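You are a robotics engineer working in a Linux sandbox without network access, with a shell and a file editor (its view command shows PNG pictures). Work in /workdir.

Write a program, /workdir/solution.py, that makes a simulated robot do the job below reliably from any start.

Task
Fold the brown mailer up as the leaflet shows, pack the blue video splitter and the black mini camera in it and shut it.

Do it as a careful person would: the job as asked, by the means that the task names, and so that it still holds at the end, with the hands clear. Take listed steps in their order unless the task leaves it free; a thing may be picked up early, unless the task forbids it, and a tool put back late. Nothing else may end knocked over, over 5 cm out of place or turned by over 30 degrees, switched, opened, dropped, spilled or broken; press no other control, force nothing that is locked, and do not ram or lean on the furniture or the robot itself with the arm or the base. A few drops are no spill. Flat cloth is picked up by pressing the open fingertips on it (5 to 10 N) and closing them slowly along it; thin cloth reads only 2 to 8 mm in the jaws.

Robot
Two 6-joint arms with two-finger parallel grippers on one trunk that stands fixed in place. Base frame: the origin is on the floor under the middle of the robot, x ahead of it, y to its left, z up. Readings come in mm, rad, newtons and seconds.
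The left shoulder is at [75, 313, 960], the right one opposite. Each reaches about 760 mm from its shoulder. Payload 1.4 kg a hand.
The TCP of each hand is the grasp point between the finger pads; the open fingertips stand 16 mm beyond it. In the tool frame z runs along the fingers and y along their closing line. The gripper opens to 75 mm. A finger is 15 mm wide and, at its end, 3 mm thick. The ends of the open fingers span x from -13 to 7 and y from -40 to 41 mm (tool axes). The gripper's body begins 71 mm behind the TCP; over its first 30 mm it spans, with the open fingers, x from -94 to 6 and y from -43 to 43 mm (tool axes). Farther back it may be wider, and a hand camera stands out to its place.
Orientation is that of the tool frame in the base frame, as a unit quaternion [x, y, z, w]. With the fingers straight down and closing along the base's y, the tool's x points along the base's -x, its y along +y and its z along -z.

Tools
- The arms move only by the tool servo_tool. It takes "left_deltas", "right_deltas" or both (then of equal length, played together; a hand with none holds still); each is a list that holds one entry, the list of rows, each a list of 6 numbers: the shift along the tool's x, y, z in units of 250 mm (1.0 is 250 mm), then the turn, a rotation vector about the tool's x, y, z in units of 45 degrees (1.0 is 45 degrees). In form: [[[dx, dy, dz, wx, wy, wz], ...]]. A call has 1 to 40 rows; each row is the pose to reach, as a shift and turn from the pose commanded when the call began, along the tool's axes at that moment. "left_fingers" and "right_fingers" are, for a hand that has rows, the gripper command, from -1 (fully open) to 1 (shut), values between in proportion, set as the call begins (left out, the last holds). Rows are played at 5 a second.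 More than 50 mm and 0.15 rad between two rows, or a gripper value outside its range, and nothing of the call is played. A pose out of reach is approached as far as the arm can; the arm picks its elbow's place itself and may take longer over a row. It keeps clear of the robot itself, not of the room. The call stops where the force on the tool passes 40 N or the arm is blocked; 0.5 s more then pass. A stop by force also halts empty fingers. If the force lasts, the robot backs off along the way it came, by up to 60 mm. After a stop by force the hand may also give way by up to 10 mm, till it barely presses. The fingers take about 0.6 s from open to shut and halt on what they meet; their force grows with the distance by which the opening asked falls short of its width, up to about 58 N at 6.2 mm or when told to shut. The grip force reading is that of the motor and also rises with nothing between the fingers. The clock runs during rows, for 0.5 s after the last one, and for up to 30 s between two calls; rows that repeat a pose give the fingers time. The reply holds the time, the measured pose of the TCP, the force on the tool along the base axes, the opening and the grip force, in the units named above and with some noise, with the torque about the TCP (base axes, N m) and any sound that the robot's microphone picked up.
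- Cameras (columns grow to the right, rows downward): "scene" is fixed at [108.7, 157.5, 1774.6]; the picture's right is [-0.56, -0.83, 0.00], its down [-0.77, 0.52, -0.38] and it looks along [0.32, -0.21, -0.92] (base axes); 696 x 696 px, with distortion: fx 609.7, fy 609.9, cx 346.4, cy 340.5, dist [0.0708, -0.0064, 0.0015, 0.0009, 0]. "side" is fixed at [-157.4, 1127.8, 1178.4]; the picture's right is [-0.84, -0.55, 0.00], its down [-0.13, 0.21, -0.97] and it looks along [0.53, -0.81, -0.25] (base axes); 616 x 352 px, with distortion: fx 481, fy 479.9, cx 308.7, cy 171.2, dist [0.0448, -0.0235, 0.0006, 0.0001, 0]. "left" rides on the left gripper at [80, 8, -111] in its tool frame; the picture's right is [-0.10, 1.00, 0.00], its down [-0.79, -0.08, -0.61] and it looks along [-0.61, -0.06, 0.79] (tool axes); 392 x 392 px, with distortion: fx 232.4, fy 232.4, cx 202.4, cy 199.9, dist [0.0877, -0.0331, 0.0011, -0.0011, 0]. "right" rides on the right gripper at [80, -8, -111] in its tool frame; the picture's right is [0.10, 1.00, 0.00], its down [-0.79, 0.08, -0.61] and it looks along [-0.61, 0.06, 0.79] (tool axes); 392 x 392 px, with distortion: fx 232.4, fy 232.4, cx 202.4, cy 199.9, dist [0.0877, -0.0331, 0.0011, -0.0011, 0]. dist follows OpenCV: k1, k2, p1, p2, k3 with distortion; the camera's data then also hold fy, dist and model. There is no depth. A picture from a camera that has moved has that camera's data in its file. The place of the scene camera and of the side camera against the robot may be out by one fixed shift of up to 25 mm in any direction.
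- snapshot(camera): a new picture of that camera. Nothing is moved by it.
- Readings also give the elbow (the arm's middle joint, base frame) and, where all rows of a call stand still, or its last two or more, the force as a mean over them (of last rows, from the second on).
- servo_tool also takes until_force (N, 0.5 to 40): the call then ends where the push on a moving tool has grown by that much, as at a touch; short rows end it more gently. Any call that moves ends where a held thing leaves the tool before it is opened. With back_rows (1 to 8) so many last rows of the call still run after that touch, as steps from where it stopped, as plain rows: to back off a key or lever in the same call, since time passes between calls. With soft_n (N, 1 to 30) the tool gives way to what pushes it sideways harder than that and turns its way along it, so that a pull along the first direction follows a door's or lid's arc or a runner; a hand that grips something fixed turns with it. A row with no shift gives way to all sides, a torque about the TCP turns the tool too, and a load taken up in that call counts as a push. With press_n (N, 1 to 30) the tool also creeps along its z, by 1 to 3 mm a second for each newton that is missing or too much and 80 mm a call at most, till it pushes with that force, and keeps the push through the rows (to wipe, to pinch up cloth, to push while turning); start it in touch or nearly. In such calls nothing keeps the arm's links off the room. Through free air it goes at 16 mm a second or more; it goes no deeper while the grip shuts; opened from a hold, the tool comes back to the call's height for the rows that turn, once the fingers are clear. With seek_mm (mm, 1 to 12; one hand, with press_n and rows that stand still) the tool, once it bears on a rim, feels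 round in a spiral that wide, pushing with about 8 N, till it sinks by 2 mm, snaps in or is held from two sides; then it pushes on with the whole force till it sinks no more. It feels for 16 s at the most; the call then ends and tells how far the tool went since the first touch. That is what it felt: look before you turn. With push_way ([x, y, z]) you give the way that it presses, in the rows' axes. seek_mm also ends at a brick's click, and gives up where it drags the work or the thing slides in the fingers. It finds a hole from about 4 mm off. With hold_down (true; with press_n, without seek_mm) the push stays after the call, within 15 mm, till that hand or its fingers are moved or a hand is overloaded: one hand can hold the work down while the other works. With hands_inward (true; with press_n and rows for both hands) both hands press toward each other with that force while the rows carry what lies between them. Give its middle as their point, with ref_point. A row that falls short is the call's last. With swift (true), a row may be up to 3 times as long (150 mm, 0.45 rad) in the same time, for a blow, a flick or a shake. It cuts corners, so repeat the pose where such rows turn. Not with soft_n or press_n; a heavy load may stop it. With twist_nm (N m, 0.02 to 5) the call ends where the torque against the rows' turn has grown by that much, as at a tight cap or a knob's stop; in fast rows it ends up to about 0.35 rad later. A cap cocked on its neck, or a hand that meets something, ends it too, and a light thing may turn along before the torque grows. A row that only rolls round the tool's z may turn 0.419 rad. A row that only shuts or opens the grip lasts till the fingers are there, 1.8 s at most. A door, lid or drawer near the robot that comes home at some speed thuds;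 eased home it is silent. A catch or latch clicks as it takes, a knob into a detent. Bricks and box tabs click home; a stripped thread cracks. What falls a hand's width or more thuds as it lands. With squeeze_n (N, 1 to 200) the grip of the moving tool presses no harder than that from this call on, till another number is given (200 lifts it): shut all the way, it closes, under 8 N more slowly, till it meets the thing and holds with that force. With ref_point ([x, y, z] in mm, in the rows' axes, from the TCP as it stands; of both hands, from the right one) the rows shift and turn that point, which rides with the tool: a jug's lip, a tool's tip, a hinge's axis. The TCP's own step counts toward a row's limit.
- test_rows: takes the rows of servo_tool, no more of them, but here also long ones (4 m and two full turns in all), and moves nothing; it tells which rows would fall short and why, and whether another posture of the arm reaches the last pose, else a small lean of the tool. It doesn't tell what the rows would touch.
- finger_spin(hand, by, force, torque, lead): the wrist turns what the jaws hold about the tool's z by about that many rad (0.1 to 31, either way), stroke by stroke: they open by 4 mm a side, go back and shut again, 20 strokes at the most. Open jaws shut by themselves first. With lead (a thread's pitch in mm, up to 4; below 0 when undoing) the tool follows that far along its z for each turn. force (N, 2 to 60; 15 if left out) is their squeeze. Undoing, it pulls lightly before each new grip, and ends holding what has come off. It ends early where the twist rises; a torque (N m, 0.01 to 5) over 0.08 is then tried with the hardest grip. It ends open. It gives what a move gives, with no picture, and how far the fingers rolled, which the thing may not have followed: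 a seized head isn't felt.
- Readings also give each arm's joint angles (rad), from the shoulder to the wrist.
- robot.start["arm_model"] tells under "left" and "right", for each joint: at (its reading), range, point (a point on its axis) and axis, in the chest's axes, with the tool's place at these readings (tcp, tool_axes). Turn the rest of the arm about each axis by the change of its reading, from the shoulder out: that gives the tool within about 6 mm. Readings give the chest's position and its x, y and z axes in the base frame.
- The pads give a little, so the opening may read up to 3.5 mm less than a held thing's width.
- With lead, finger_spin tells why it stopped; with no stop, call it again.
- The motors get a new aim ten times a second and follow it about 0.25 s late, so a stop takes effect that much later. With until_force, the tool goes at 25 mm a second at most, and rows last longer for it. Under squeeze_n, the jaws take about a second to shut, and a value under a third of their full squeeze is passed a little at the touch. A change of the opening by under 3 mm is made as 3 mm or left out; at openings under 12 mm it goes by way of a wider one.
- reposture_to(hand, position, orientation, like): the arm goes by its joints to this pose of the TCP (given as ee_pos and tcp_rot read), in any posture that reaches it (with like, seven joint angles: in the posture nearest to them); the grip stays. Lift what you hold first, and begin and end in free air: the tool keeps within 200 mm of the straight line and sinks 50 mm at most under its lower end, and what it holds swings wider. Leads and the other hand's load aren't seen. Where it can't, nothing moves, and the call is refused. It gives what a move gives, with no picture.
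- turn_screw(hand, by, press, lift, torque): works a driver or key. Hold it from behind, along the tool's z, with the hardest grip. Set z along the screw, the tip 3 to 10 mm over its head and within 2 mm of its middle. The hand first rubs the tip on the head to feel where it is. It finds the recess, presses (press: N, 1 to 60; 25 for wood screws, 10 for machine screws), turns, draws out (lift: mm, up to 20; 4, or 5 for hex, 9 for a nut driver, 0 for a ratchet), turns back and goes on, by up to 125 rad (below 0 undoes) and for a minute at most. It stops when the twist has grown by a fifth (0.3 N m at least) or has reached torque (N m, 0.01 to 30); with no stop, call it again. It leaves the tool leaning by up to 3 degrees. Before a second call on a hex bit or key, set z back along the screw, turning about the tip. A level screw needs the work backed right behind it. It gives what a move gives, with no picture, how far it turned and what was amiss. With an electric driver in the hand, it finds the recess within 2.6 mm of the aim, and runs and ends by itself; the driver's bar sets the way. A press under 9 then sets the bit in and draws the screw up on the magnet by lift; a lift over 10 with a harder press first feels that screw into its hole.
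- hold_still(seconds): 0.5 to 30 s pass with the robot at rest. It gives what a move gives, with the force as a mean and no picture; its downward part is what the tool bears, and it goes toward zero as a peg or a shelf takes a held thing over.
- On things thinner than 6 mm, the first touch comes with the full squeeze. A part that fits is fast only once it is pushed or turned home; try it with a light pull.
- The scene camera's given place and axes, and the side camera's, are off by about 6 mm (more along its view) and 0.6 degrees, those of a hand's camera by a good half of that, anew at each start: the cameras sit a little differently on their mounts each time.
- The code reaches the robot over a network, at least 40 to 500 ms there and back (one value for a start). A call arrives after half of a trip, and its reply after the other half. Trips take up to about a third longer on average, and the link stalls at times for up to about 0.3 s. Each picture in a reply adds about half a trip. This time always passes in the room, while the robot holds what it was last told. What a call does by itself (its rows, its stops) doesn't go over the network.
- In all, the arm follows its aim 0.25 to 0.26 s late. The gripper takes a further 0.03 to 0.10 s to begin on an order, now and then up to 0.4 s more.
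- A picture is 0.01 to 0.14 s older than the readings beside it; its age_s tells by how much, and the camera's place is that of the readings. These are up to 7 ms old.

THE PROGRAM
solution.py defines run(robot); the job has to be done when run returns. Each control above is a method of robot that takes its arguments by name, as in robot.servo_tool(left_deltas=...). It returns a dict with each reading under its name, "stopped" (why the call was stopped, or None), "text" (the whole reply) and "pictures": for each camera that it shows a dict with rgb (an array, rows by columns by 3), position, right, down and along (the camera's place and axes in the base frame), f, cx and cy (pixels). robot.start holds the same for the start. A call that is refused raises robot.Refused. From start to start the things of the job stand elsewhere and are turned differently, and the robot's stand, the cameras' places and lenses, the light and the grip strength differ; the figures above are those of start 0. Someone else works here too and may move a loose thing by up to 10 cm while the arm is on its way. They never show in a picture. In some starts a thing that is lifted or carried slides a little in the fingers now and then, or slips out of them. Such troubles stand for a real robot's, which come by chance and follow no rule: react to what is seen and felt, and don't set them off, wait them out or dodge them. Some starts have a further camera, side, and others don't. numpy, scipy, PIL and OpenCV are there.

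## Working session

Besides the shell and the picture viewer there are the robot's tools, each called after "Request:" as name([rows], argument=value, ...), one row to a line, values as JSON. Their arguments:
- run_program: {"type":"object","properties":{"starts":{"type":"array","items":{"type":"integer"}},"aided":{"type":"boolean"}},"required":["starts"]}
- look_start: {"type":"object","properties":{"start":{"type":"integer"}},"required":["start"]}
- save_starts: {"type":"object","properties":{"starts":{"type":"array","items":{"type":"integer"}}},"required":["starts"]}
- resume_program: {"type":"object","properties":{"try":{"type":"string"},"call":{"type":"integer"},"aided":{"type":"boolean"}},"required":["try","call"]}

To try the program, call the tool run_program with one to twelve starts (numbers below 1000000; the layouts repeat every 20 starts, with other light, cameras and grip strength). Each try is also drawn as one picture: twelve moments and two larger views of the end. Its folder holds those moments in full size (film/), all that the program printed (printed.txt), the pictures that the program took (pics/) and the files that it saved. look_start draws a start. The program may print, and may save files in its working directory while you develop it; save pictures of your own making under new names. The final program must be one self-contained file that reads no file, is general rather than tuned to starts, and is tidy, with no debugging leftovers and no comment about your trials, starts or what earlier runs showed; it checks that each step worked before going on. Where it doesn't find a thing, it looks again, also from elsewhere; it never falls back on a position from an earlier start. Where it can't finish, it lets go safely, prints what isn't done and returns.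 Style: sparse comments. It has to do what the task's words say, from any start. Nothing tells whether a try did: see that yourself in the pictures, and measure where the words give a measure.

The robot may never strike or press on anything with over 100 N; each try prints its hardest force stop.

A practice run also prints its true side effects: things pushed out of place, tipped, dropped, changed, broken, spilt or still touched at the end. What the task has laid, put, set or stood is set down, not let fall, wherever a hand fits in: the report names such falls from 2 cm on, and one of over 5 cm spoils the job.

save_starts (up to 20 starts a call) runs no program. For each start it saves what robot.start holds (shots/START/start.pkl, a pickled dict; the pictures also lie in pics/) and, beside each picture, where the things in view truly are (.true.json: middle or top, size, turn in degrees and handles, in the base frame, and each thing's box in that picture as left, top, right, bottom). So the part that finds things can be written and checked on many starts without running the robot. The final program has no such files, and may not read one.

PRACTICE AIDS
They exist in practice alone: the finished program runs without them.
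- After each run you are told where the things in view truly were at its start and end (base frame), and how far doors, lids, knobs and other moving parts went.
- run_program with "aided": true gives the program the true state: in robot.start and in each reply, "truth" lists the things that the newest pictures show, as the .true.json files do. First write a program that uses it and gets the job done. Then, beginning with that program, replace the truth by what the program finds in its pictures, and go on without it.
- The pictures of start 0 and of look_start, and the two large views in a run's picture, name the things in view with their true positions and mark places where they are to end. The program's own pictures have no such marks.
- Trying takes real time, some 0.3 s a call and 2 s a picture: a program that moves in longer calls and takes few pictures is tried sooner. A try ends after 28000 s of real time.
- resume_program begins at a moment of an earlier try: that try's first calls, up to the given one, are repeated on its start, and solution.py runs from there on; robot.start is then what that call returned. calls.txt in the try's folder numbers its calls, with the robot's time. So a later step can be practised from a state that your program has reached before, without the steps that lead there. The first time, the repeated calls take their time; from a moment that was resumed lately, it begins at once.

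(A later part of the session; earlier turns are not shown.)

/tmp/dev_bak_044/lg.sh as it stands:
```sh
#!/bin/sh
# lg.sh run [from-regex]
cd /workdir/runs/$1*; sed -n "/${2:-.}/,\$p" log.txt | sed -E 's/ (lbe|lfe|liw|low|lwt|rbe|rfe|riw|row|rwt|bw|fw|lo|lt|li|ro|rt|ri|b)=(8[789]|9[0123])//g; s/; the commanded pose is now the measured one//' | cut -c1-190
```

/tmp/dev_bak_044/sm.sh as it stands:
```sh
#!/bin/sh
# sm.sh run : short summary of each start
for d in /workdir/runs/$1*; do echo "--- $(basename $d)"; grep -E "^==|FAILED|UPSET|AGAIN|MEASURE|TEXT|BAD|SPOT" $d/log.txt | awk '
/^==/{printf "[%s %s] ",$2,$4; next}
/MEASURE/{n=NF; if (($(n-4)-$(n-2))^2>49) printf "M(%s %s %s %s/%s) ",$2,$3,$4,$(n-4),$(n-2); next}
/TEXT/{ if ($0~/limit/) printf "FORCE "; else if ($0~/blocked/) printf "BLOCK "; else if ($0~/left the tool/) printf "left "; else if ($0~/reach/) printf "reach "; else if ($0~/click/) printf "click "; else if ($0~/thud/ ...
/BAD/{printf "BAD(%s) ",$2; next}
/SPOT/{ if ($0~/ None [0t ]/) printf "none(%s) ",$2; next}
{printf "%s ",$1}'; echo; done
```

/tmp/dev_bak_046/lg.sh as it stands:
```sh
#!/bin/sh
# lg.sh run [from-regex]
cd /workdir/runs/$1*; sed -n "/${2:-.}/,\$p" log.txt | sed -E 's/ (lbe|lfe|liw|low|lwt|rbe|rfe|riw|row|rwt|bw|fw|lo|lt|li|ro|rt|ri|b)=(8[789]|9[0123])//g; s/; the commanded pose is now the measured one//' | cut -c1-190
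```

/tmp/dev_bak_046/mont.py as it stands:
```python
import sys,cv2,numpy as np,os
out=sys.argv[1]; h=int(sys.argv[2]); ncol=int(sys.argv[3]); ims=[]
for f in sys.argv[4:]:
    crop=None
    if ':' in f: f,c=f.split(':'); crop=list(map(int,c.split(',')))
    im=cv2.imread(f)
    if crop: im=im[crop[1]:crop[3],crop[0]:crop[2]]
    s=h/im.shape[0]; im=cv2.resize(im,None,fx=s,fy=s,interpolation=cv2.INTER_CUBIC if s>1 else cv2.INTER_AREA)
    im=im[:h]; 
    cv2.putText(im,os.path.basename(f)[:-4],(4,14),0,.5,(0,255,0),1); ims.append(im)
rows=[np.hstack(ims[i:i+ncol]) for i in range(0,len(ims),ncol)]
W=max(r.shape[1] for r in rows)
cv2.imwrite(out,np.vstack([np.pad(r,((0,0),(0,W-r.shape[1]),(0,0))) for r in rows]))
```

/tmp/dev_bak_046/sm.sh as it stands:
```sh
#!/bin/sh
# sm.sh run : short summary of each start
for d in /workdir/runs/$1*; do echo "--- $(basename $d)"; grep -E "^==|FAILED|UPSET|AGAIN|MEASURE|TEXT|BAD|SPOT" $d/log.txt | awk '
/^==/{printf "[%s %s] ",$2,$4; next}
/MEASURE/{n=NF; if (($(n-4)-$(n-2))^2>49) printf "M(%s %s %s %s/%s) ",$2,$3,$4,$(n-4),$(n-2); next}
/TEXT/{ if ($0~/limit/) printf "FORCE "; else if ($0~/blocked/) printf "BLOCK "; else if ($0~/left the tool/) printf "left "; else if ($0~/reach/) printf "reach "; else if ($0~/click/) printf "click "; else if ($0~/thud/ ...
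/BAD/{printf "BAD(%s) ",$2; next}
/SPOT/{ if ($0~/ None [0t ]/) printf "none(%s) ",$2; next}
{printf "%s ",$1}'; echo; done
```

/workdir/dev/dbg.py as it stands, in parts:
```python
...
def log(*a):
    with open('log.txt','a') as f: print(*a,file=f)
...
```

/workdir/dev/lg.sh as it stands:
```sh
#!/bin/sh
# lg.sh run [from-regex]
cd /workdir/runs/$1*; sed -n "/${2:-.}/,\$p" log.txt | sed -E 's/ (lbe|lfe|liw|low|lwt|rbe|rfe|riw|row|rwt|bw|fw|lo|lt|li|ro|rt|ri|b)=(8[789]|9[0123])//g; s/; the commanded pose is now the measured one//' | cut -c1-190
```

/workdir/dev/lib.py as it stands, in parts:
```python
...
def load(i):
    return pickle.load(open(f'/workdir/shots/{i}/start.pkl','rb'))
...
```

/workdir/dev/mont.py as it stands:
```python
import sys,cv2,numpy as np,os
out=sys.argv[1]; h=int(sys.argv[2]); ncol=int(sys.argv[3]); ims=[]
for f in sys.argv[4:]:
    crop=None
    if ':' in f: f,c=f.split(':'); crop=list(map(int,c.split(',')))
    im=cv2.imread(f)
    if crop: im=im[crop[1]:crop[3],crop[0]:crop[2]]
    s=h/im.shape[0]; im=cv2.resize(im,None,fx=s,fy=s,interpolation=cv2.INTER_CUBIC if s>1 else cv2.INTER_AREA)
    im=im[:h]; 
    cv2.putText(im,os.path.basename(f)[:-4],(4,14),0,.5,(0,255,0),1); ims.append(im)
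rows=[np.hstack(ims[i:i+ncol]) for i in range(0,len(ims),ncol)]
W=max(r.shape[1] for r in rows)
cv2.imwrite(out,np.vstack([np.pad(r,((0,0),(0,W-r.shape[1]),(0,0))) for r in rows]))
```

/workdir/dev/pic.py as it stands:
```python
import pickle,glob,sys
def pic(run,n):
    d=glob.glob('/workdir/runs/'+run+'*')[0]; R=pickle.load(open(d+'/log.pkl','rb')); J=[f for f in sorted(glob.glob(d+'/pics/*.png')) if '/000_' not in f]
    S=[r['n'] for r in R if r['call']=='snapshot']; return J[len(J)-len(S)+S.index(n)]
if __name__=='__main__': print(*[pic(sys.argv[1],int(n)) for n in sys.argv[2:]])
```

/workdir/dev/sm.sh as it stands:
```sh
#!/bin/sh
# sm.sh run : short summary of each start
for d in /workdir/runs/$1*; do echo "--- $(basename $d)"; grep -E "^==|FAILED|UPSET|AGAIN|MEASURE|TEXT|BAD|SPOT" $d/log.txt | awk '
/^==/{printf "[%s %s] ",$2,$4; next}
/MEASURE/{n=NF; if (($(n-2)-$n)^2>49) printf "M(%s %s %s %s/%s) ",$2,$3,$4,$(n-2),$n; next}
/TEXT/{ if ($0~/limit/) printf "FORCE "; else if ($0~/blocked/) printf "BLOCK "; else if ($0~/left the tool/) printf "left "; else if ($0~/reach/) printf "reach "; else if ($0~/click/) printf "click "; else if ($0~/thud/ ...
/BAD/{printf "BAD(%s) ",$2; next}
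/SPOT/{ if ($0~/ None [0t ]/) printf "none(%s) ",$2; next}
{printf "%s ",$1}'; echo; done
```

```bash
cd /workdir/dev; sh sm.sh 050 | sed -E 's/\[([a-zA-Z]+) [0-9]+\]/\1/g'; sh lg.sh 050_start362 | grep -E "SPOT|GRIP|^==|route|park|EDGE" | sed -n '1,14p;/== splitter/,$p' | cut -c1-200
```

```text
--- 050_start347
survey clearC clearS AGAIN earR earL square front FORCE UPSET AGAIN fears hold sides M(left left outer 24/nan) click M(right right outer 24/nan) click splitter none(scene) camera none(scene) AGAIN none(scene) wings flap tuckw AGAIN shut AGAIN M(scene lid 93 93/nan) end 
--- 050_start348
survey clearC AGAIN clearS earR earL square front fears hold sides M(left left outer 24/nan) click M(right right outer 24/nan) click splitter none(scene) camera none(scene) wings flap tuckw AGAIN shut AGAIN M(scene lid 90 90/nan) end 
--- 050_start349
survey clearC AGAIN clearS earR earL square front fears hold sides M(left left outer 24/nan) click M(right right outer 25/nan) click splitter none(scene) camera none(scene) left AGAIN none(scene) wings flap tuckw AGAIN shut AGAIN M(scene lid 88 88/nan) end 
--- 050_start350
survey clearC clearS AGAIN earR earL square front fears hold sides M(left left outer 24/nan) click M(right right outer 23/nan) click splitter none(scene) camera none(scene) wings flap tuckw AGAIN shut AGAIN M(scene lid 91 91/nan) end 
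--- 050_start351
survey clearC AGAIN clearS left AGAIN AGAIN earR earL square front fears hold sides M(left left outer 24/nan) click BLOCK M(right right outer 24/nan) click splitter none(scene) camera none(scene) wings flap tuckw AGAIN shut AGAIN BAD(left) BAD(scene) UPSET AGAIN M(scene lid 92 92/nan) end 
--- 050_start352
survey clearC clearS earR earL square front fears hold sides M(left left outer 24/nan) click M(right right outer 23/nan) click splitter none(scene) camera none(scene) none(scene) wings flap tuckw AGAIN shut AGAIN M(scene lid 89 89/nan) end 
--- 050_start353
survey clearC AGAIN clearS earR earL square front FORCE UPSET AGAIN fears hold sides M(left left outer 24/nan) click M(right right outer 24/nan) click splitter none(scene) camera none(scene) wings flap tuckw AGAIN shut AGAIN AGAIN M(scene lid 91 91/nan) end 
--- 050_start360
survey clearC AGAIN clearS AGAIN earR earL square front fears hold sides M(left left outer 24/nan) click M(right right outer 24/nan) click splitter none(scene) camera none(scene) wings flap tuckw AGAIN shut AGAIN M(scene lid 90 90/nan) end 
--- 050_start361
survey clearC clearS earR earL square front fears hold sides M(left left outer 24/nan) click M(right right outer 23/nan) click splitter none(scene) camera none(scene) AGAIN none(scene) wings flap tuckw AGAIN shut AGAIN M(scene lid 88 88/nan) end 
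--- 050_start362
survey clearC AGAIN clearS AGAIN earR FORCE UPSET AGAIN earL square front fears hold sides M(left left outer 24/nan) click M(right right outer 23/nan) click BLOCK splitter none(scene) camera none(scene) AGAIN none(scene) none(scene) none(left) AGAIN none(scene) none(scene) none(left) AGAIN none(scene) none(scene) none(left) none(left) AGAIN none(scene) none(scene) none(left) none(left) AGAIN none(scene) none(scene) none(left) none(left) none(left) none(left) FAILED fail UPSET end 
--- 050_start375
survey clearC clearS earR earL square front FORCE UPSET AGAIN FORCE UPSET AGAIN FORCE UPSET AGAIN fears hold sides M(left left outer 25/nan) FORCE click M(right right outer 24/nan) click splitter none(scene) camera none(scene) wings flap tuckw AGAIN shut AGAIN M(scene lid 89 89/nan) end 
--- 050_start376
survey clearC AGAIN clearS AGAIN earR earL square front FORCE UPSET AGAIN fears hold sides M(left left outer 24/nan) click M(right right outer 24/nan) click splitter none(scene) BAD(right) camera none(scene) wings flap tuckw BAD(scene) AGAIN shut AGAIN M(scene lid 89 89/nan) end 
== survey call 0 wall 0
unpark:1 #4 8s L -94,-22,242 e5,-3,-3 F-2,-3,-2 w75/0 l=-0 @278,110,-84
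unpark:1 #9 16s R 301,-72,242 e-3,-1,-3 F1,-3,-2 w75/0 l=-0 @278,110,-84
  EDGE -229.0 -208
== clearC call 12 wall 27
route:11 #13 22s L -91,-17,244 e2,-0,-1 F-1,-2,-1 w75/0 l=-0 @278,110,-84
park:6 #14 25s L -370,-42,247 e-4,-2,2 F1,-2,-0 w75/0 l=-0 @278,110,-84
route:11 #15 27s R 306,-61,245 e0,-4,0 F-2,1,1 w75/0  @278,110,-84
park:6 #16 30s R 567,-135,241 e-3,-2,-4 F-2,-1,-1 w75/0  @278,110,-84
  SPOT scene the mini camera  499,333,52 0.90 0.90 0.89 0.64 true [('500,337,751', -38.0, 0)] local -200,244,0
  GRIP cost,az,pitch,roll,jaws 5,155,5,0,75
  GRIP cost,az,pitch,roll,jaws 5,142,5,0,75
unpark:1 #18 33s L -89,-17,245 e3,0,0 F-1,-3,-2 w75/0 l=-0 @278,110,-84
route:11 #19 36s L -204,237,68 e1,-1,1 F-1,-6,-0 w75/0 l=-0 @278,110,-84
== splitter call 244 wall 951
  SPOT scene the video splitter boxed None 0.93 0.92 0.90 true [('567,-126,750', -154.0, 0)] local None
  SPOT scene the video splitter  557,-138,24 0.94 0.91 0.89 true [('567,-126,750', -154.0, 0)] local 241,133,0
  GRIP cost,az,pitch,roll,jaws 10,204,10,0,75
unpark:1 #247 492s R 281,-176,240 e0,2,-5 F1,-4,-3 w75/0 @406,104,-83
route:11 #248 495s R 245,113,54 e-1,-7,-13 F1,-10,-1 w75/0 l=0 @406,104,-83
  SPOT right the video splitter  558,-144,24 0.96 0.95 0.91 true [('567,-126,750', -154.0, 0)] local 247,134,0
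route:11 #254 508s R 31,-34,101 e3,-2,-11 F2,-2,-1 w44/54 l=0 @406,104,-83
  SPOT right the video splitter boxed 425,78,95 0.90 0.88 0.88 true [('424,82,753', -83.0, 0)] local 17,20,0
route:11 #263 525s R 280,-177,249 e0,-1,4 F-1,4,1 w74/0 @404,104,-84
park:6 #264 527s R 544,-246,241 e-1,1,-4 F-2,-2,-3 w74/0 @404,104,-84
== camera call 264 wall 990
  SPOT scene the mini camera boxed None 0.89 0.89 0.89 0.86 true [('519,319,751', -24.0, 0)] local None
  SPOT scene the mini camera  522,305,63 0.89 0.89 0.88 0.86 true [('519,319,751', -24.0, 0)] local -203,135,0
  GRIP cost,az,pitch,roll,jaws 5,153,5,0,75
unpark:1 #267 531s L -117,-146,241 e2,-1,-4 F-1,-1,-1 w75/0 l=0 @404,104,-84
route:11 #268 534s L -203,124,63 e4,-4,-4 F-1,-8,0 w75/0 l=0 @404,104,-84
  SPOT left the mini camera  528,305,63 0.93 0.90 0.79 0.64 true [('519,319,751', -24.0, 0)] local -201,140,0
park:4 #275 547s L -206,130,132 e2,-0,0 F0,-1,-1 w75/0 l=0 @404,104,-84
route:11 #276 550s L -121,-146,243 e-2,-1,-2 F-0,0,-0 w75/0 l=0 @404,104,-84
park:6 #277 553s L -396,-171,243 e-4,2,-2 F2,-2,-1 w75/0 @404,104,-84
  SPOT scene the mini camera boxed None 0.47 0.45 true [('510,232,751', -12.0, 0)] local None
  SPOT scene the mini camera  None 0.54 0.46 0.45 0.30 true [('510,232,751', -12.0, 0)] local None
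unpark:1 #280 557s L -117,-144,245 e2,1,-0 F-2,-3,-3 w75/0 l=0 @404,104,-84
route:11 #281 559s L -221,64,270 e-1,4,0 F1,0,0 w75/0 l=0 @404,104,-84
  SPOT left the mini camera  None 0.60 0.52 true [('510,232,751', -12.0, 0)] local None
route:11 #284 563s L -215,-52,221 e-0,-2,1 F-0,3,1 w75/0 l=0 @404,104,-84
  SPOT left the mini camera  510,216,83 0.81 0.67 0.28 0.27 true [('510,232,751', -12.0, 0)] local -114,116,0
  GRIP cost,az,pitch,roll,jaws 191,173,10,0,75
route:11 #287 570s L -114,115,61 e-0,-1,-2 F-1,-4,-0 w0/39 l=0 @404,104,-84
park:4 #290 578s L -211,118,128 e-1,1,2 F-0,-3,-2 w0/40 l=-1 @405,104,-84
route:11 #291 582s L -121,-146,248 e-2,-1,3 F0,-0,-1 w75/0 l=-1 @405,104,-84
park:6 #292 584s L -395,-175,245 e-3,-2,0 F1,-2,-2 w75/0 @405,104,-84
  SPOT scene the mini camera boxed None 0.56 0.45 0.44 0.29 true [('510,232,751', -12.0, 0)] local None
  SPOT scene the mini camera  None 0.48 0.45 0.29 true [('510,232,751', -12.0, 0)] local None
unpark:1 #295 588s L -114,-146,246 e5,-1,1 F-1,-2,-0 w75/0 l=-1 @405,104,-84
route:11 #296 590s L -222,59,268 e-2,-1,-2 F1,-2,-2 w75/0 l=-1 @405,104,-84
  SPOT left the mini camera  None 0.53 0.50 true [('510,232,751', -12.0, 0)] local None
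route:11 #299 594s L -216,-53,222 e-1,-3,2 F-0,1,-1 w75/0 l=-1 @405,104,-84
  SPOT left the mini camera  509,216,85 0.86 0.69 0.60 0.29 true [('510,232,751', -12.0, 0)] local -114,115,0
  GRIP cost,az,pitch,roll,jaws 173,175,10,0,75
route:11 #302 600s L -115,115,64 e-1,0,1 F-2,-3,1 w0/37 l=-1 @405,104,-84
park:4 #305 608s L -215,118,125 e-1,1,-2 F0,-1,-2 w0/36 l=-1 @402,112,-84
route:11 #306 612s L -120,-142,248 e-1,3,3 F1,1,-2 w75/0 l=-1 @402,112,-84
park:6 #307 614s L -392,-170,242 e0,3,-3 F2,-2,-2 w75/0 @402,112,-84
  SPOT scene the mini camera boxed None 0.46 0.45 0.28 true [('510,232,751', -12.0, 0)] local None
  SPOT scene the mini camera  None 0.46 0.45 0.36 0.28 true [('510,232,751', -12.0, 0)] local None
unpark:1 #310 618s L -118,-143,239 e1,1,-6 F-3,-3,-2 w75/0 l=-1 @402,112,-84
route:11 #311 621s L -224,62,271 e-4,2,1 F-0,-2,-2 w75/0 l=-1 @402,112,-84
  SPOT left the mini camera  None  true [('510,232,751', -12.0, 0)] local None
route:11 #314 624s L -213,-47,222 e2,3,2 F-1,2,2 w75/0 l=-1 @402,112,-84
  SPOT left the mini camera  354,426,41 0.83 0.80 0.65 0.26 true [('510,232,751', -12.0, 0)] local -336,-23,0
  GRIP cost,az,pitch,roll,jaws 5,131,5,0,75
route:11 #317 629s L -341,-25,63 e1,2,-4 F0,-1,1 w75/0 l=-1 @402,112,-84
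  SPOT left the mini camera  None 0.66 true [('510,232,751', -12.0, 0)] local None
park:4 #320 633s L -344,-29,129 e2,1,-2 F0,-1,-2 w75/0 l=-1 @402,112,-84
route:11 #321 636s L -115,-147,245 e4,-3,-0 F-1,-1,-2 w75/0 l=-1 @402,112,-84
park:6 #322 638s L -393,-174,242 e-0,-1,-3 F2,-2,-1 w75/0 @402,112,-84
  SPOT scene the mini camera boxed None 0.56 0.46 0.45 true [('510,232,751', -12.0, 0)] local None
  SPOT scene the mini camera  None 0.46 0.45 0.37 0.31 true [('510,232,751', -12.0, 0)] local None
unpark:1 #325 642s L -117,-143,244 e2,1,-1 F-3,-2,-1 w75/0 l=-1 @402,112,-84
route:11 #326 644s L -224,60,265 e-4,0,-5 F0,-3,-2 w75/0 l=-1 @402,112,-84
  SPOT left the mini camera  None  true [('510,232,751', -12.0, 0)] local None
route:11 #329 648s L -214,-52,220 e1,-2,0 F0,3,2 w75/0 l=-1 @402,112,-84
  SPOT left the mini camera  341,425,34 0.80 0.75 0.67 0.65 true [('510,232,751', -12.0, 0)] local -336,-36,0
  GRIP cost,az,pitch,roll,jaws 5,124,5,0,75
route:11 #332 654s L -343,-39,66 e0,1,-0 F1,-0,0 w75/0 l=-1 @402,112,-84
  SPOT left the mini camera  None 0.73 true [('510,232,751', -12.0, 0)] local None
park:4 #335 657s L -347,-42,134 e0,1,3 F1,-0,-2 w75/0 l=-1 @402,112,-84
route:11 #336 660s L -118,-142,246 e2,2,1 F-1,-2,-2 w75/0 l=-1 @402,112,-84
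park:6 #337 662s L -393,-174,243 e-1,-1,-2 F0,-2,-1 w75/0 @402,112,-84
  SPOT scene the mini camera boxed None 0.48 0.46 true [('510,232,751', -12.0, 0)] local None
  SPOT scene the mini camera  None 0.45 0.45 0.35 true [('510,232,751', -12.0, 0)] local None
unpark:1 #340 666s L -118,-141,244 e1,4,-1 F-2,-3,-2 w75/0 l=-1 @402,112,-84
route:11 #341 669s L -219,62,270 e1,2,0 F-1,-3,-2 w75/0 l=-1 @402,112,-84
  SPOT left the mini camera  None  true [('510,232,751', -12.0, 0)] local None
route:11 #344 673s L -212,-51,223 e3,-1,3 F0,3,1 w75/0 l=-1 @402,112,-84
  SPOT left the mini camera  None 0.76 0.58 0.56 0.55 true [('510,232,751', -12.0, 0)] local None
route:11 #347 677s L -228,-131,201 e2,-1,1 F0,2,1 w75/0 l=-1 @402,112,-84
  SPOT left the mini camera  None  true [('510,232,751', -12.0, 0)] local None
route:11 #350 681s L -117,-63,273 e3,-3,3 F-1,-3,-3 w75/0 l=-1 @402,112,-84
  SPOT left the mini camera  None 0.66 0.35 0.34 true [('510,232,751', -12.0, 0)] local None
== fail call 352 wall 1130
route:11 #356 691s L -119,-145,248 e0,-0,3 F0,0,-1 w75/0 l=-1 @402,112,-84
park:6 #357 694s L -393,-174,244 e-1,-1,-1 F1,-1,-2 w75/0 @402,112,-84
== end call 357 wall 1143
```

```bash
cd /workdir/dev; for s in 375 347 353 376; do sh lg.sh 050_start$s "== front" | sed '/== fears/q' | grep -v "see \|back_off" | cut -c1-190 | head -22; done; sh lg.sh 050_start362 "== camera" | grep -E "^(pick|drag)" | cut -c1-170
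```

```text
== front call 86 wall 318
front_wall:4 #87 161s L -62,-117,80 e-0,-2,0 F2,1,-1 w40/0 bw=46 fw=13 l=-1 @433,55,-92
  MEASURE left front 13 true 13
lift:7 #90 165s L -62,-119,7 e0,-2,-2 F-0,1,2 w40/0 bw=46 fw=12 l=-1 @433,55,-92
lift:8 #91 168s L -68,-72,50 e-6,-15,-9 F-1,-8,2 w40/3 bw=45 fw=51 l=-1 @438,57,-94
lift:10 #92 170s L -68,-108,71 e1,-0,1 F-0,-0,-3 w40/0 bw=45 fw=23 l=-1 @438,57,-94
  MEASURE left front 25 true 23
   TEXT ['stopped in row 7 (right hand): the force on the tool passed its limit at 40 N (the readings are from after the stop); the commanded pose is now the me']
front_wall:14 #95 174s L -57,-124,21 e0,0,0 F2,1,-1 w0/45 bw=45 fw=23 l=-1 @438,58,-94
  UPSET ('left',)
  AGAIN front
front_wall:4 #100 183s L -63,-114,81 e-1,1,1 F-0,-0,1 w40/0 bw=45 fw=23 l=-1 @438,58,-94
  MEASURE left front 25 true 23
   TEXT ['stopped in row 7 (right hand): the force on the tool passed its limit at 40 N (the readings are from after the stop); the commanded pose is now the me']
front_wall:14 #103 187s L -63,-126,18 e0,0,0 F1,1,-1 w0/45 bw=45 fw=23 l=-1 @439,58,-94
  UPSET ('left',)
  AGAIN front
front_wall:4 #108 196s L -60,-111,83 e2,4,3 F-1,-1,2 w40/0 bw=45 fw=23 l=-1 @439,58,-94
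  MEASURE left front 25 true 23
   TEXT ['stopped in row 7 (right hand): the force on the tool passed its limit at 40 N (the readings are from after the stop); the commanded pose is now the me']
front_wall:14 #111 200s L -62,-125,20 e0,0,0 F-0,1,0 w0/46 bw=45 fw=23 l=-1 @440,58,-94
  UPSET ('left',)
== front call 101 wall 339
front_wall:4 #102 175s L -63,-117,78 e-1,-2,-2 F0,2,1 w40/0 bw=46 fw=14 l=-1 @407,57,-89
  MEASURE left front 14 true 14
lift:7 #105 178s L -63,-119,8 e-0,-2,-2 F0,-1,2 w40/0 bw=46 fw=10 l=-1 @407,57,-89
lift:8 #106 181s L -66,-67,51 e-4,-11,-7 F-2,-8,3 w41/3 bw=45 fw=56 l=-1 @411,59,-92
lift:10 #107 183s L -65,-103,71 e2,-0,0 F-1,0,-2 w40/0 bw=45 fw=26 l=-1 @411,59,-92
  MEASURE left front 27 true 26
   TEXT ['stopped in row 7 (right hand): the force on the tool passed its limit at 40 N (the readings are from after the stop); the commanded pose is now the me']
front_wall:14 #110 187s L -59,-124,22 e0,0,0 F0,0,-0 w0/38 bw=45 fw=26 l=-1 @412,59,-92
  UPSET ('left',)
  AGAIN front
front_wall:4 #115 195s L -63,-113,80 e-1,2,0 F1,1,1 w40/0 bw=45 fw=26 l=-1 @412,59,-92
  MEASURE left front 27 true 26
front_wall:14 #119 207s L -57,-6,23 e5,-2,16 F-1,-2,17 w0/39 bw=45 fw=161 l=-1 lfe=-77 rfe=-77 @412,59,-92
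front_wall:15 #120 209s L -70,-83,108 e2,2,3 F0,2,-2 w0/38 bw=45 fw=94 l=-1 lfe=-42 rfe=-42 @412,59,-92
  MEASURE left front 94 true 94
== fears call 122 wall 417
== front call 101 wall 348
front_wall:4 #102 179s L -62,-116,78 e-0,-1,-2 F0,-0,0 w40/0 bw=46 fw=14 l=-1 @435,-12,-89
  MEASURE left front 12 true 14
lift:7 #105 182s L -64,-118,8 e-1,-1,-1 F1,1,2 w40/0 bw=46 fw=12 l=-1 @435,-12,-89
lift:8 #106 185s L -67,-61,53 e-5,-4,-7 F-2,-6,2 w40/2 bw=45 fw=65 l=-1 @437,-11,-90
lift:10 #107 187s L -67,-98,73 e1,-2,-0 F-2,-1,-2 w40/0 bw=45 fw=31 l=-1 @437,-11,-90
  MEASURE left front 30 true 31
   TEXT ['stopped in row 8 (right hand): the force on the tool passed its limit at 40 N (the readings are from after the stop); the commanded pose is now the me']
front_wall:14 #110 191s L -58,-122,27 e0,0,0 F1,-0,0 w0/45 bw=45 fw=31 l=-1 @437,-10,-90
  UPSET ('left',)
  AGAIN front
front_wall:4 #115 199s L -61,-112,80 e1,3,-0 F-3,-0,1 w40/0 bw=45 fw=31 l=-1 @437,-10,-90
  MEASURE left front 31 true 31
front_wall:14 #119 211s L -62,-8,20 e0,-4,13 F-0,-3,16 w0/45 bw=45 fw=161 l=-1 lfe=-76 rfe=-76 @437,-11,-90
front_wall:15 #120 213s L -73,-87,106 e-1,-2,1 F-1,-0,-2 w0/45 bw=45 l=-1 lfe=-41 rfe=-41 @437,-11,-90
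  MEASURE left front 94 true 93
== fears call 122 wall 426
== front call 116 wall 381
front_wall:4 #117 200s L -62,-116,81 e0,-1,1 F1,2,-0 w40/0 bw=46 fw=12 l=-1 @428,57,-91
  MEASURE left front 14 true 12
lift:7 #120 204s L -63,-120,8 e-0,-3,-1 F-1,-1,3 w40/0 bw=46 fw=12 l=-1 @428,57,-91
lift:8 #121 207s L -68,-65,52 e-6,-9,-6 F-2,-8,1 w40/2 bw=45 fw=56 l=-1 @433,59,-93
lift:10 #122 209s L -68,-102,73 e-0,-0,1 F-1,1,-2 w40/0 bw=45 fw=26 l=-1 @433,59,-93
  MEASURE left front 28 true 26
   TEXT ['stopped in row 7 (right hand): the force on the tool passed its limit at 40 N (the readings are from after the stop); the commanded pose is now the me']
front_wall:14 #125 213s L -59,-123,24 e0,0,0 F0,-0,1 w0/42 bw=45 fw=26 l=-1 @433,59,-93
  UPSET ('left',)
  AGAIN front
front_wall:4 #130 220s L -63,-113,78 e-1,2,-2 F-2,-2,1 w40/0 bw=45 fw=26 l=-1 @433,59,-93
  MEASURE left front 28 true 26
front_wall:14 #134 232s L -57,-5,22 e5,-1,15 F-0,-1,16 w0/41 bw=45 fw=160 l=-1 lfe=-76 rfe=-76 @434,59,-93
front_wall:15 #135 234s L -70,-84,109 e2,1,4 F2,0,-2 w0/42 bw=45 l=-1 lfe=-41 rfe=-41 @434,59,-93
  MEASURE left front 93 true 93
== fears call 137 wall 460
pick:19 #271 540s L -203,137,1 e-0,-2,-1 F-1,0,3 w75/0 l=0 @404,104,-84
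pick:20 #272 542s L -203,137,1 e-0,-2,-2 F-1,-3,3 w0/39 l=0 @404,104,-84
pick:24 #273 544s L -189,127,2 e14,-11,0 F3,1,5 w74/0 l=0 @404,104,-84
pick:25 #274 546s L -206,132,67 e-0,-1,0 F0,1,-2 w75/0 l=0 @404,104,-84
drag:11 #288 574s L -221,124,12 e-7,-4,-6 F-0,-4,2 w0/39 l=-1 @405,104,-84
drag:12 #289 576s L -216,128,62 e-3,-0,-1 F1,0,-2 w0/39 l=-1 @405,104,-84
drag:11 #303 605s L -221,122,10 e-8,-6,-8 F1,-3,1 w0/37 l=-1 @402,112,-84
drag:12 #304 607s L -216,131,62 e-3,2,-1 F-0,5,-2 w0/37 l=-1 @402,112,-84
```

```bash
cd /workdir/dev; cat raw.py; python3 raw.py 050_start375 80-96 | grep -v "^    l" | cut -c1-260; python3 raw.py 050_start350 103-112 | grep -v "^    l" | cut -c1-200; grep -h "^press_base" ../runs/050*/log.txt | cut -c1-120
```

```text
import pickle,sys,numpy as np,glob
np.set_printoptions(precision=1,suppress=True,linewidth=200)
R=pickle.load(open(glob.glob('/workdir/runs/'+sys.argv[1]+'*/log.pkl')[0],'rb'))
a,b=map(int,sys.argv[2].split('-'))
for r in R:
    if a<=r['n']<=b and r['call']!='snapshot':
        q=r['r']; o,T=r['frame']
        print(r['n'],q['time_s'],r['args'],*[f"\n    {h[0]} {(np.array(q[h+'_ee_pos'])-o)@T} F{np.array(q[h+'_ft_force'])@T} M{np.array(q[h+'_moment'])@T*10} w{q[h+'_gripper_width']} g{q[h+'_grasp_force']}" for h in('left','right')])
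        ex=[l for l in q['text'].split('\n') if l and not l.startswith(('left_','right_','chest','time_s','left joints','right joints','stops so far','picture'))]
        if ex: print('   ',ex)
80 143.4 {'seconds': 0.6} 
    r [107.1  -0.1 123.6] F[-0.8  2.5  0. ] M[-0.2  0.   0.5] w35.0 g0.0
82 150.4 {'right_fingers': 0.17333333333333334} 
    r [67.4 31.5 14.2] F[ 0.5 -1.6 26.1] M[0.2 0.9 0.9] w31.1 g0.1
83 152.7 {'left_fingers': 0.06666666666666665} 
    r [67.5 31.3 14.1] F[ 1.2 -0.9 25.9] M[0.4 0.7 0.2] w31.1 g0.1
84 154.2 {} 
    r [67.4 31.3 14.1] F[ 0.9 -0.3 26. ] M[0.3 0.9 0.5] w31.1 g0.1
85 155.5 {'seconds': 0.6} 
    r [67.5 31.3 14.1] F[-0.1 -0.  26.4] M[0.4 0.7 0.5] w31.1 g0.1
87 160.7 {'left_fingers': -0.06666666666666665} 
    r [65.5 31.1 14.1] F[ 0.8 -0.8 26.6] M[0.7 0.6 0.4] w31.1 g0.1
88 162.1 {'seconds': 0.6} 
    r [65.5 31.1 14.1] F[ 0.5 -0.8 26.4] M[0.6 0.6 0.4] w31.1 g0.1
90 164.6 {'left_fingers': -0.06666666666666665} 
    r [63.7 29.6 14.1] F[ 0.7 -1.1 27.1] M[ 0.6  0.9 -0.1] w31.1 g0.0
91 168.0 {} 
    r [62.9 31.4 13.8] F[ 0.8 -1.7 25.1] M[ 0.5  0.6 -1.7] w30.8 g0.1
92 170.1 {} 
    r [62.9 31.3 13.8] F[ 0.4 -1.2 26.4] M[ 0.9  0.7 -1.6] w30.8 g0.1
93 171.4 {'seconds': 0.6} 
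    r [62.9 31.3 13.9] F[ 0.6 -2.1 25.8] M[ 0.6  1.2 -0.7] w30.8 g0.1
95 174.3 {'left_fingers': 1.0} 
    r [58.5 36.2 19.7] F[-3.7  3.6  1.6] M[-1.  -0.2 -0.1] w30.8 g0.0
    ['stopped in row 7 (right hand): the force on the tool passed its limit at 40 N (the readings are from after the stop); the commanded pose is now the measured one']
96 176.2 {} 
    r [62.2 30.8 14.1] F[-1.2  2.4 26.6] M[-3.1  1.1  0.8] w30.8 g0.0
103 167.2 {'seconds': 0.6} 
    r [54.8 28.6 15.8] F[ 0.1  0.3 26.4] M[-1.2  0.3  0.3] w30.9 g0.0
105 169.1 {'left_fingers': -0.06666666666666665} 
    r [51.6 20.8 15.8] F[-0.9  0.9 25.6] M[-0.7  0.3  0. ] w30.9 g0.0
106 172.3 {} 
    r [51.2 21.8 15.7] F[ 0.2 -0.9 26.1] M[-0.9  0.3 -1.2] w30.9 g0.0
107 174.2 {} 
    r [51.2 21.7 15.7] F[ 0.6 -0.8 25.2] M[-0.6  0.5 -0.3] w30.9 g0.0
108 175.4 {'seconds': 0.6} 
    r [51.2 21.7 15.7] F[ 0.6  0.2 25.5] M[-0.2  0.5 -0.4] w30.9 g0.1
110 184.6 {'left_fingers': 1.0} 
    r [51.1 21.  15.6] F[ 0.5 -0.2 26. ] M[-0.9  0.3 -0.6] w30.9 g0.0
111 185.8 {'left_fingers': 1.0} 
    r [51.1 21.  15.6] F[-0.1  0.1 26.5] M[-0.7  0.7 -0.7] w30.9 g0.2
112 188.0 {} 
    r [51.2 20.9 15.7] F[ 0.1 -0.  25.8] M[-0.2  1.  -0.1] w30.9 g0.1
press_base:2 #97 166s R 57,28,1 e5,-5,-2 F0,-1,26 w31/0 bw=56 fw=14 lbe=90 rbe=90 @407,57,-89
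press_base:2 #99 164s R 56,28,2 e4,-5,-1 F2,-3,26 w31/0 bw=58 fw=14 lbe=90 rbe=90 @412,53,-92
press_base:2 #97 174s R 55,27,2 e3,-6,-1 F1,-1,27 w31/0 bw=58 fw=15 lbe=90 rbe=90 @410,-17,-91
press_base:2 #97 158s R 57,24,-2 e5,-9,-5 F0,1,25 w31/0 bw=58 fw=15 lbe=89 rbe=91 @412,95,-88
press_base:2 #124 211s R 55,29,2 e3,-4,-1 F1,0,26 w31/0 bw=59 fw=15 lbe=90 rbe=89 @430,-22,-91
press_base:2 #82 134s R 57,28,-2 e5,-5,-5 F-0,-0,25 w31/0 bw=58 fw=15 lbe=89 rbe=92 @411,95,-88
press_base:2 #97 169s R 57,26,-2 e5,-7,-5 F-0,0,24 w31/0 bw=58 fw=14 lbe=90 rbe=90 @435,-12,-89
press_base:2 #112 212s R 57,29,1 e5,-4,-2 F1,-2,27 w31/0 bw=58 fw=12 lbe=90 rbe=91 @423,95,-91
press_base:2 #82 134s R 58,24,-4 e6,-9,-7 F-1,1,24 w31/0 bw=58 fw=13 lbe=90 rbe=90 @430,20,-88
press_base:2 #119 235s R 58,25,-7 e6,-8,-10 F-2,1,24 w31/0 bw=58 fw=14 l=-4 lbe=89 rbe=93 @427,97,-86
press_base:2 #82 150s R 57,27,1 e5,-6,-2 F1,-2,26 w31/0 bw=59 fw=13 lbe=90 rbe=89 @433,55,-92
press_base:2 #112 192s R 56,28,1 e4,-5,-2 F1,1,26 w31/0 bw=58 fw=12 l=-1 lbe=90 rbe=91 @428,57,-91
```

```bash
cd /workdir/dev; python3 - <<'E'
from fl import *
R=pickle.load(open('../runs/050_start362/log.pkl','rb'))
for r in R:
    if r['n'] in (287,288,302,303):
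        q=r['r']; o,T=r['frame']; M=T.T@Rot.from_quat(q['left_tcp_rot']).as_matrix()
        print(r['n'],(np.array(q['left_ee_pos'])-o)@T,'x',100*M[:,0],'y',100*M[:,1],'z',100*M[:,2],np.array(q['left_ft_force'])@T, q['left_joint angles'])
E
sh lg.sh 050_start362 "== earR" | head -9 | cut -c1-200;  grep -B3 -A2 "limit" ../runs/050_start375/log.txt | tail -7 | cut -c1-200; python3 mont.py /tmp/a.png 500 3 $(python3 pic.py 050_start362 279):100,100,600,600 $(python3 pic.py 050_start362 283 286 316 349 352)
```

```text
287 [-126.  107.   74.] x [ 32. -92. -22.] y [-95. -33.  -0.] z [ -7.  21. -98.] [-1. -4. -0.] [0.155, 0.763, 0.0, 1.419, 0.77, 1.688, 0.555]
288 [-231.  113.   26.] x [ 32. -92. -21.] y [-94. -33.   2.] z [ -9.  19. -98.] [-0. -4.  2.] [-0.072, 0.834, 0.0, 1.504, 0.607, 1.662, 0.337]
302 [-128.  107.   77.] x [ -1. -98. -22.] y [-100.    2.   -1.] z [  1.  22. -98.] [-2. -3.  1.] [0.154, 0.752, 0.0, 1.429, 0.74, 1.609, 0.211]
303 [-233.  111.   24.] x [ -1. -98. -19.] y [-100.    1.    0.] z [ -0.  19. -98.] [ 1. -3.  1.] [-0.075, 0.841, 0.0, 1.503, 0.604, 1.573, -0.009]
== earR call 48 wall 122
unpark:1 #49 95s L -93,-17,244 e-0,0,-1 F-2,-3,-2 w75/0 | R 305,-56,246 e-0,1,1 F2,-4,-3 w75/0  @278,110,-84
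back_ear:9 #50 99s L -66,40,3 e-4,-0,0 F-1,-0,23 w0/38 | R 150,82,91 e-0,0,1 F2,-2,1 w0/37  @278,110,-84
pry:6 #51 101s R 149,80,15 e-0,-2,1 F1,-0,2 w32/0  @278,110,-84
  see right OK 121 131 pose 273.8,108.4,-84.8 moved -2.4,-1.4,-0.4 
pry:8 #54 105s R 151,80,3 e1,-2,-1 F1,-2,6 w32/0  @278,110,-84
pry:11 #55 106s R 142,80,4 e1,-2,1 F5,-4,3 w32/2  @278,110,-84
pry:17 #56 109s R 140,81,18 e1,-1,0 F5,-1,-2 w32/3 rbe=12 @278,110,-84
pry:19 #57 111s R 124,80,44 e9,-2,-4 F7,-1,3 w32/2 rbe=47 @278,111,-84
--
side_wall:19 #189 351s L -110,35,96 e1,1,2 F1,2,2 w60/0 lbe=90 lfe=92 liw=10 low=90 lwt=47 rbe=90 rfe=89 row=15 @414,56,-91
side_wall:20 #190 353s L -97,28,32 e3,-6,-6 F-1,-2,3 w60/1 bw=89 lbe=90 lfe=90 liw=46 low=89 lwt=98 rbe=90 rfe=89 row=15 @414,56,-91
side_wall:21 #191 354s L -96,31,30 e5,-3,-3 F1,-1,3 w42/0 bw=89 lbe=90 lfe=90 liw=52 low=89 lwt=98 rbe=90 rfe=89 row=15 @414,56,-91
   TEXT ['stopped in row 3 (right hand): the force on the tool passed its limit at 40 N (the readings are from after the stop); the commanded pose is now the me']
lock:6 #192 355s L -103,35,32 e0,0,0 F-0,-1,-0 w8/59 lbe=90 lfe=90 liw=108 low=90 lwt=73 rbe=89 rfe=89 row=14 @416,56,-91
lock:8 #193 357s R 107,19,25 e-0,-4,-4 F0,-1,11 w2/59 lbe=90 lfe=90 liw=108 low=90 lwt=73 rbe=89 rfe=89 row=14 @416,56,-91
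```

View /tmp/a.png

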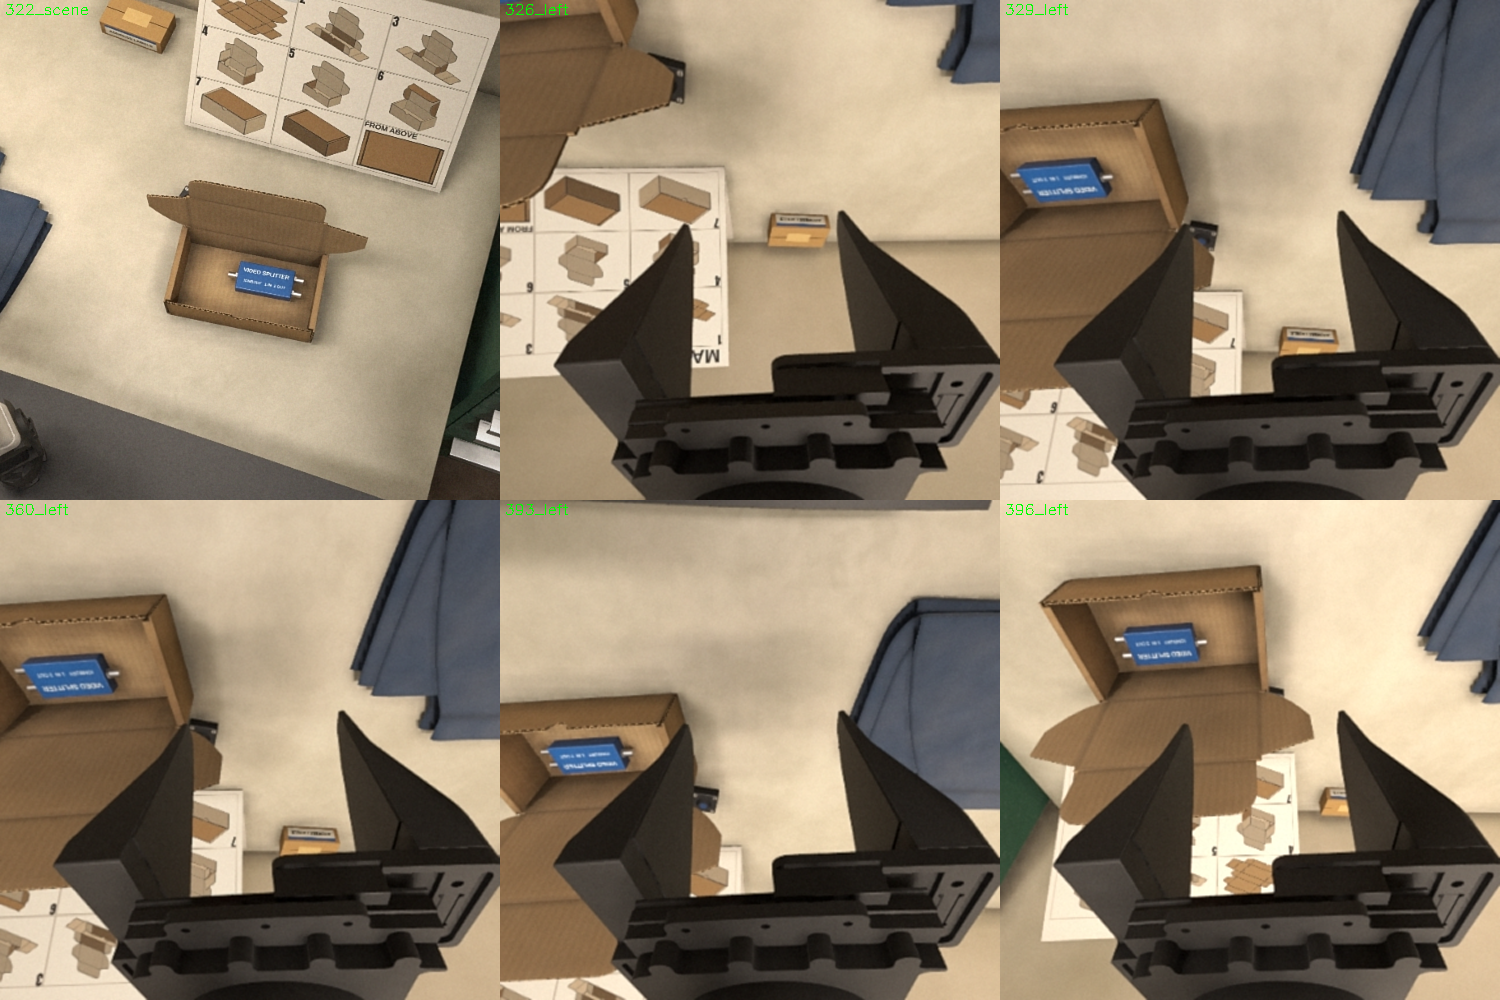

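```bash
cd /workdir/dev; cat gm.py; sh lg.sh 050_start362 "== earR" | sed -n 9,16p | cut -c1-200; for s in 347 361; do sh lg.sh 050_start$s "== camera" | sed '/== wings/q' | grep -E "SPOT|GRIP|^pick|^drag|^put|TEXT" | cut -c1-170; done
```

```text
import sys,pickle,time
exec(''.join(open('/workdir/dev/'+f).read() for f in 'p0_head.py p1_arm.py p2_eye.py p3_base.py p4_fold.py p5_pack.py p6_lid.py'.split()))
from lib import load
class R: start=load(0)
J=Closer(R)
edge=float(sys.argv[1]); J.edge=edge; J.belief.x[POSE]=J.station()+(10,0,0); J.folded=int(sys.argv[2]); thing=(SPLITTER,CAMERA)[int(sys.argv[3])]
print('box',J.belief.x[POSE])
t=time.time(); n=0
for yaw in map(int,sys.argv[4].split(',')):
    print('yaw',yaw)
    us=range(130,341,35)
    print('      '+' '.join('%-14d'%u for u in us))
    for v in (300,260,220,170,120,60,0):
        o=[]
        for u in us:
            p=J.world((u*SIDE[thing.hand],v,0),DOWN)[0]
            if p[1]<edge+25: o.append(' '*14); continue
            g=J.choose_grip(thing,vec(p[0],p[1],yaw)); n+=1
            o.append('%3.0f p%2d r%3d   '%(g[0],g[2],g[3]))
        print('v%3d '%v,' '.join(o))
print((time.time()-t)/n)
pry:19 #57 111s R 124,80,44 e9,-2,-4 F7,-1,3 w32/2 rbe=47 @278,111,-84
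pry:21 #58 113s R 147,80,58 e1,-0,-2 F-2,2,-2 w32/0 rbe=20 @278,111,-84
  see right OK 145 159 pose 276.6,107.4,-85.0 moved 2.8,-1.0,-0.3 rbe=18
  see right OK 145 159 pose 276.8,107.4,-85.1 moved 0.2,-0.1,-0.0 rbe=19
  MEASURE right right back ear 19 true 20
   TEXT ['stopped in row 8 (left hand): the force on the tool passed its limit at 40 N (the readings are from after the stop); the commanded pose is now the mea']
back_ear:17 #61 118s R 155,88,14 e0,0,0 F-1,1,1 w0/42 rbe=21 @279,112,-83
  UPSET ('left', 'right')
  SPOT scene the mini camera boxed None 0.93 0.93 0.93 0.92 true [('570,252,751', -87.0, 0)] local None
  SPOT scene the mini camera  577,245,-1 0.94 0.93 0.93 0.92 true [('570,252,751', -87.0, 0)] local -184,172,0
  GRIP cost,az,pitch,roll,jaws 25,179,25,0,75
  SPOT left the mini camera  571,246,2 0.86 0.85 0.82 0.80 true [('570,252,751', -87.0, 0)] local -185,166,0
pick:19 #256 444s L -185,164,2 e0,-2,-2 F0,-2,1 w75/0 l=-0 @392,62,-89
pick:20 #257 446s L -185,166,2 e0,-1,-2 F0,-5,1 w40/50 l=-0 @392,62,-89
pick:25 #258 447s L -185,136,61 e-0,-3,-3 F-1,2,-2 w40/50 l=-0 @392,62,-89
put:9 #260 455s L -215,-5,1 e0,-4,-1 F0,-2,7 w40/50 l=-0 @392,62,-89
put:12 #261 456s L -215,-3,5 e0,-3,-0 F0,2,-1 w50/0 l=-0 @392,62,-89
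put:13 #262 458s L -215,2,60 e1,2,2 F-0,-0,-1 w50/0 l=-0 @392,62,-89
  SPOT scene the mini camera boxed None 0.91 0.90 0.89 0.51 true [('400,274,751', -112.0, 0)] local None
  SPOT scene the mini camera  407,268,70 0.91 0.90 0.88 0.51 true [('400,274,751', -112.0, 0)] local -208,3,0
  GRIP cost,az,pitch,roll,jaws 6,250,5,0,75
  SPOT left the mini camera  409,269,68 0.96 0.95 0.94 0.94 true [('400,274,751', -112.0, 0)] local -209,4,0
pick:19 #272 474s L -207,1,0 e-0,-2,-2 F1,1,0 w75/0 l=-0 @392,62,-89
pick:20 #273 476s L -207,1,-2 e-0,-2,-4 F-0,1,2 w39/50 l=-0 @392,62,-89
pick:25 #274 478s L -202,0,67 e-0,-1,0 F-1,-0,-3 w39/51 l=-0 @392,62,-89
put:7 #278 486s L -64,-30,103 e-0,-2,-3 F1,-0,1 w39/50 l=-0 @392,62,-89
put:9 #279 489s L -64,16,10 e-0,-3,1 F-1,-2,6 w39/50 l=-0 @392,62,-89
put:12 #280 491s L -64,20,14 e0,3,2 F1,1,-2 w50/0 l=-0 @392,62,-89
put:13 #281 493s L -63,-37,127 e1,0,2 F-1,0,-1 w50/0 l=-0 @392,62,-89
  SPOT left the mini camera boxed 417,119,0 0.93 0.92 0.90 0.88 true [('407,120,754', 90.0, 0)] local -62,16,0
  SPOT scene the mini camera boxed None 0.94 0.94 0.94 0.91 true [('642,243,751', -34.0, 0)] local None
  SPOT scene the mini camera  642,231,58 0.94 0.94 0.94 0.92 true [('642,243,751', -34.0, 0)] local -212,239,0
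  GRIP cost,az,pitch,roll,jaws 30,148,30,0,75
  SPOT left the mini camera  643,235,55 0.95 0.94 0.93 0.92 true [('642,243,751', -34.0, 0)] local -216,239,0
pick:19 #236 394s L -216,238,3 e-0,-2,-2 F-0,-2,2 w75/0 l=-0 @406,20,-88
pick:20 #237 396s L -217,238,3 e-1,-2,-2 F-1,-5,1 w39/51 l=-0 @406,20,-88
pick:25 #238 397s L -236,211,57 e-1,-2,-5 F1,5,-2 w39/51 l=-0 @406,20,-88
put:9 #240 402s L -217,-7,0 e-1,-5,-2 F-0,-2,6 w39/51 l=-0 @406,20,-88
put:12 #241 403s L -215,-7,3 e1,-6,-2 F1,0,-2 w50/0 l=-0 @406,20,-88
put:13 #242 405s L -216,0,60 e-0,2,2 F0,0,-1 w50/0 l=-0 @406,20,-88
  SPOT scene the mini camera boxed None 0.94 0.93 0.45 0.27 true [('401,236,751', -24.0, 0)] local None
  SPOT scene the mini camera  400,230,63 0.94 0.94 0.63 0.41 true [('401,236,751', -24.0, 0)] local -214,-3,0
  GRIP cost,az,pitch,roll,jaws 5,243,5,0,75
  SPOT left the mini camera  401,229,63 0.96 0.95 0.95 0.93 true [('401,236,751', -24.0, 0)] local -213,-2,0
pick:19 #252 421s L -212,-5,-1 e-1,-1,-3 F1,-1,2 w75/0 l=-0 @406,20,-88
pick:20 #253 422s L -212,-6,-1 e-2,-3,-3 F1,1,2 w39/51 l=-0 @406,20,-88
pick:25 #254 424s L -206,-7,66 e-1,-1,-1 F0,1,-2 w39/51 l=-0 @406,20,-88
put:7 #258 431s L -62,-29,103 e1,-1,-3 F-2,-1,0 w39/51 l=-0 @406,20,-88
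put:9 #259 434s L -64,16,11 e-1,-3,0 F-2,-5,7 w39/50 l=-0 @406,20,-88
put:12 #260 436s L -64,20,15 e-1,3,1 F1,1,-1 w50/0 l=-0 @406,20,-88
put:13 #261 438s L -63,-38,126 e0,-1,0 F-1,0,-1 w50/0 l=-0 @405,20,-88
  SPOT left the mini camera boxed 418,74,-1 0.92 0.91 0.83 0.79 true [('419,78,754', -179.0, 0)] local -60,16,0
```

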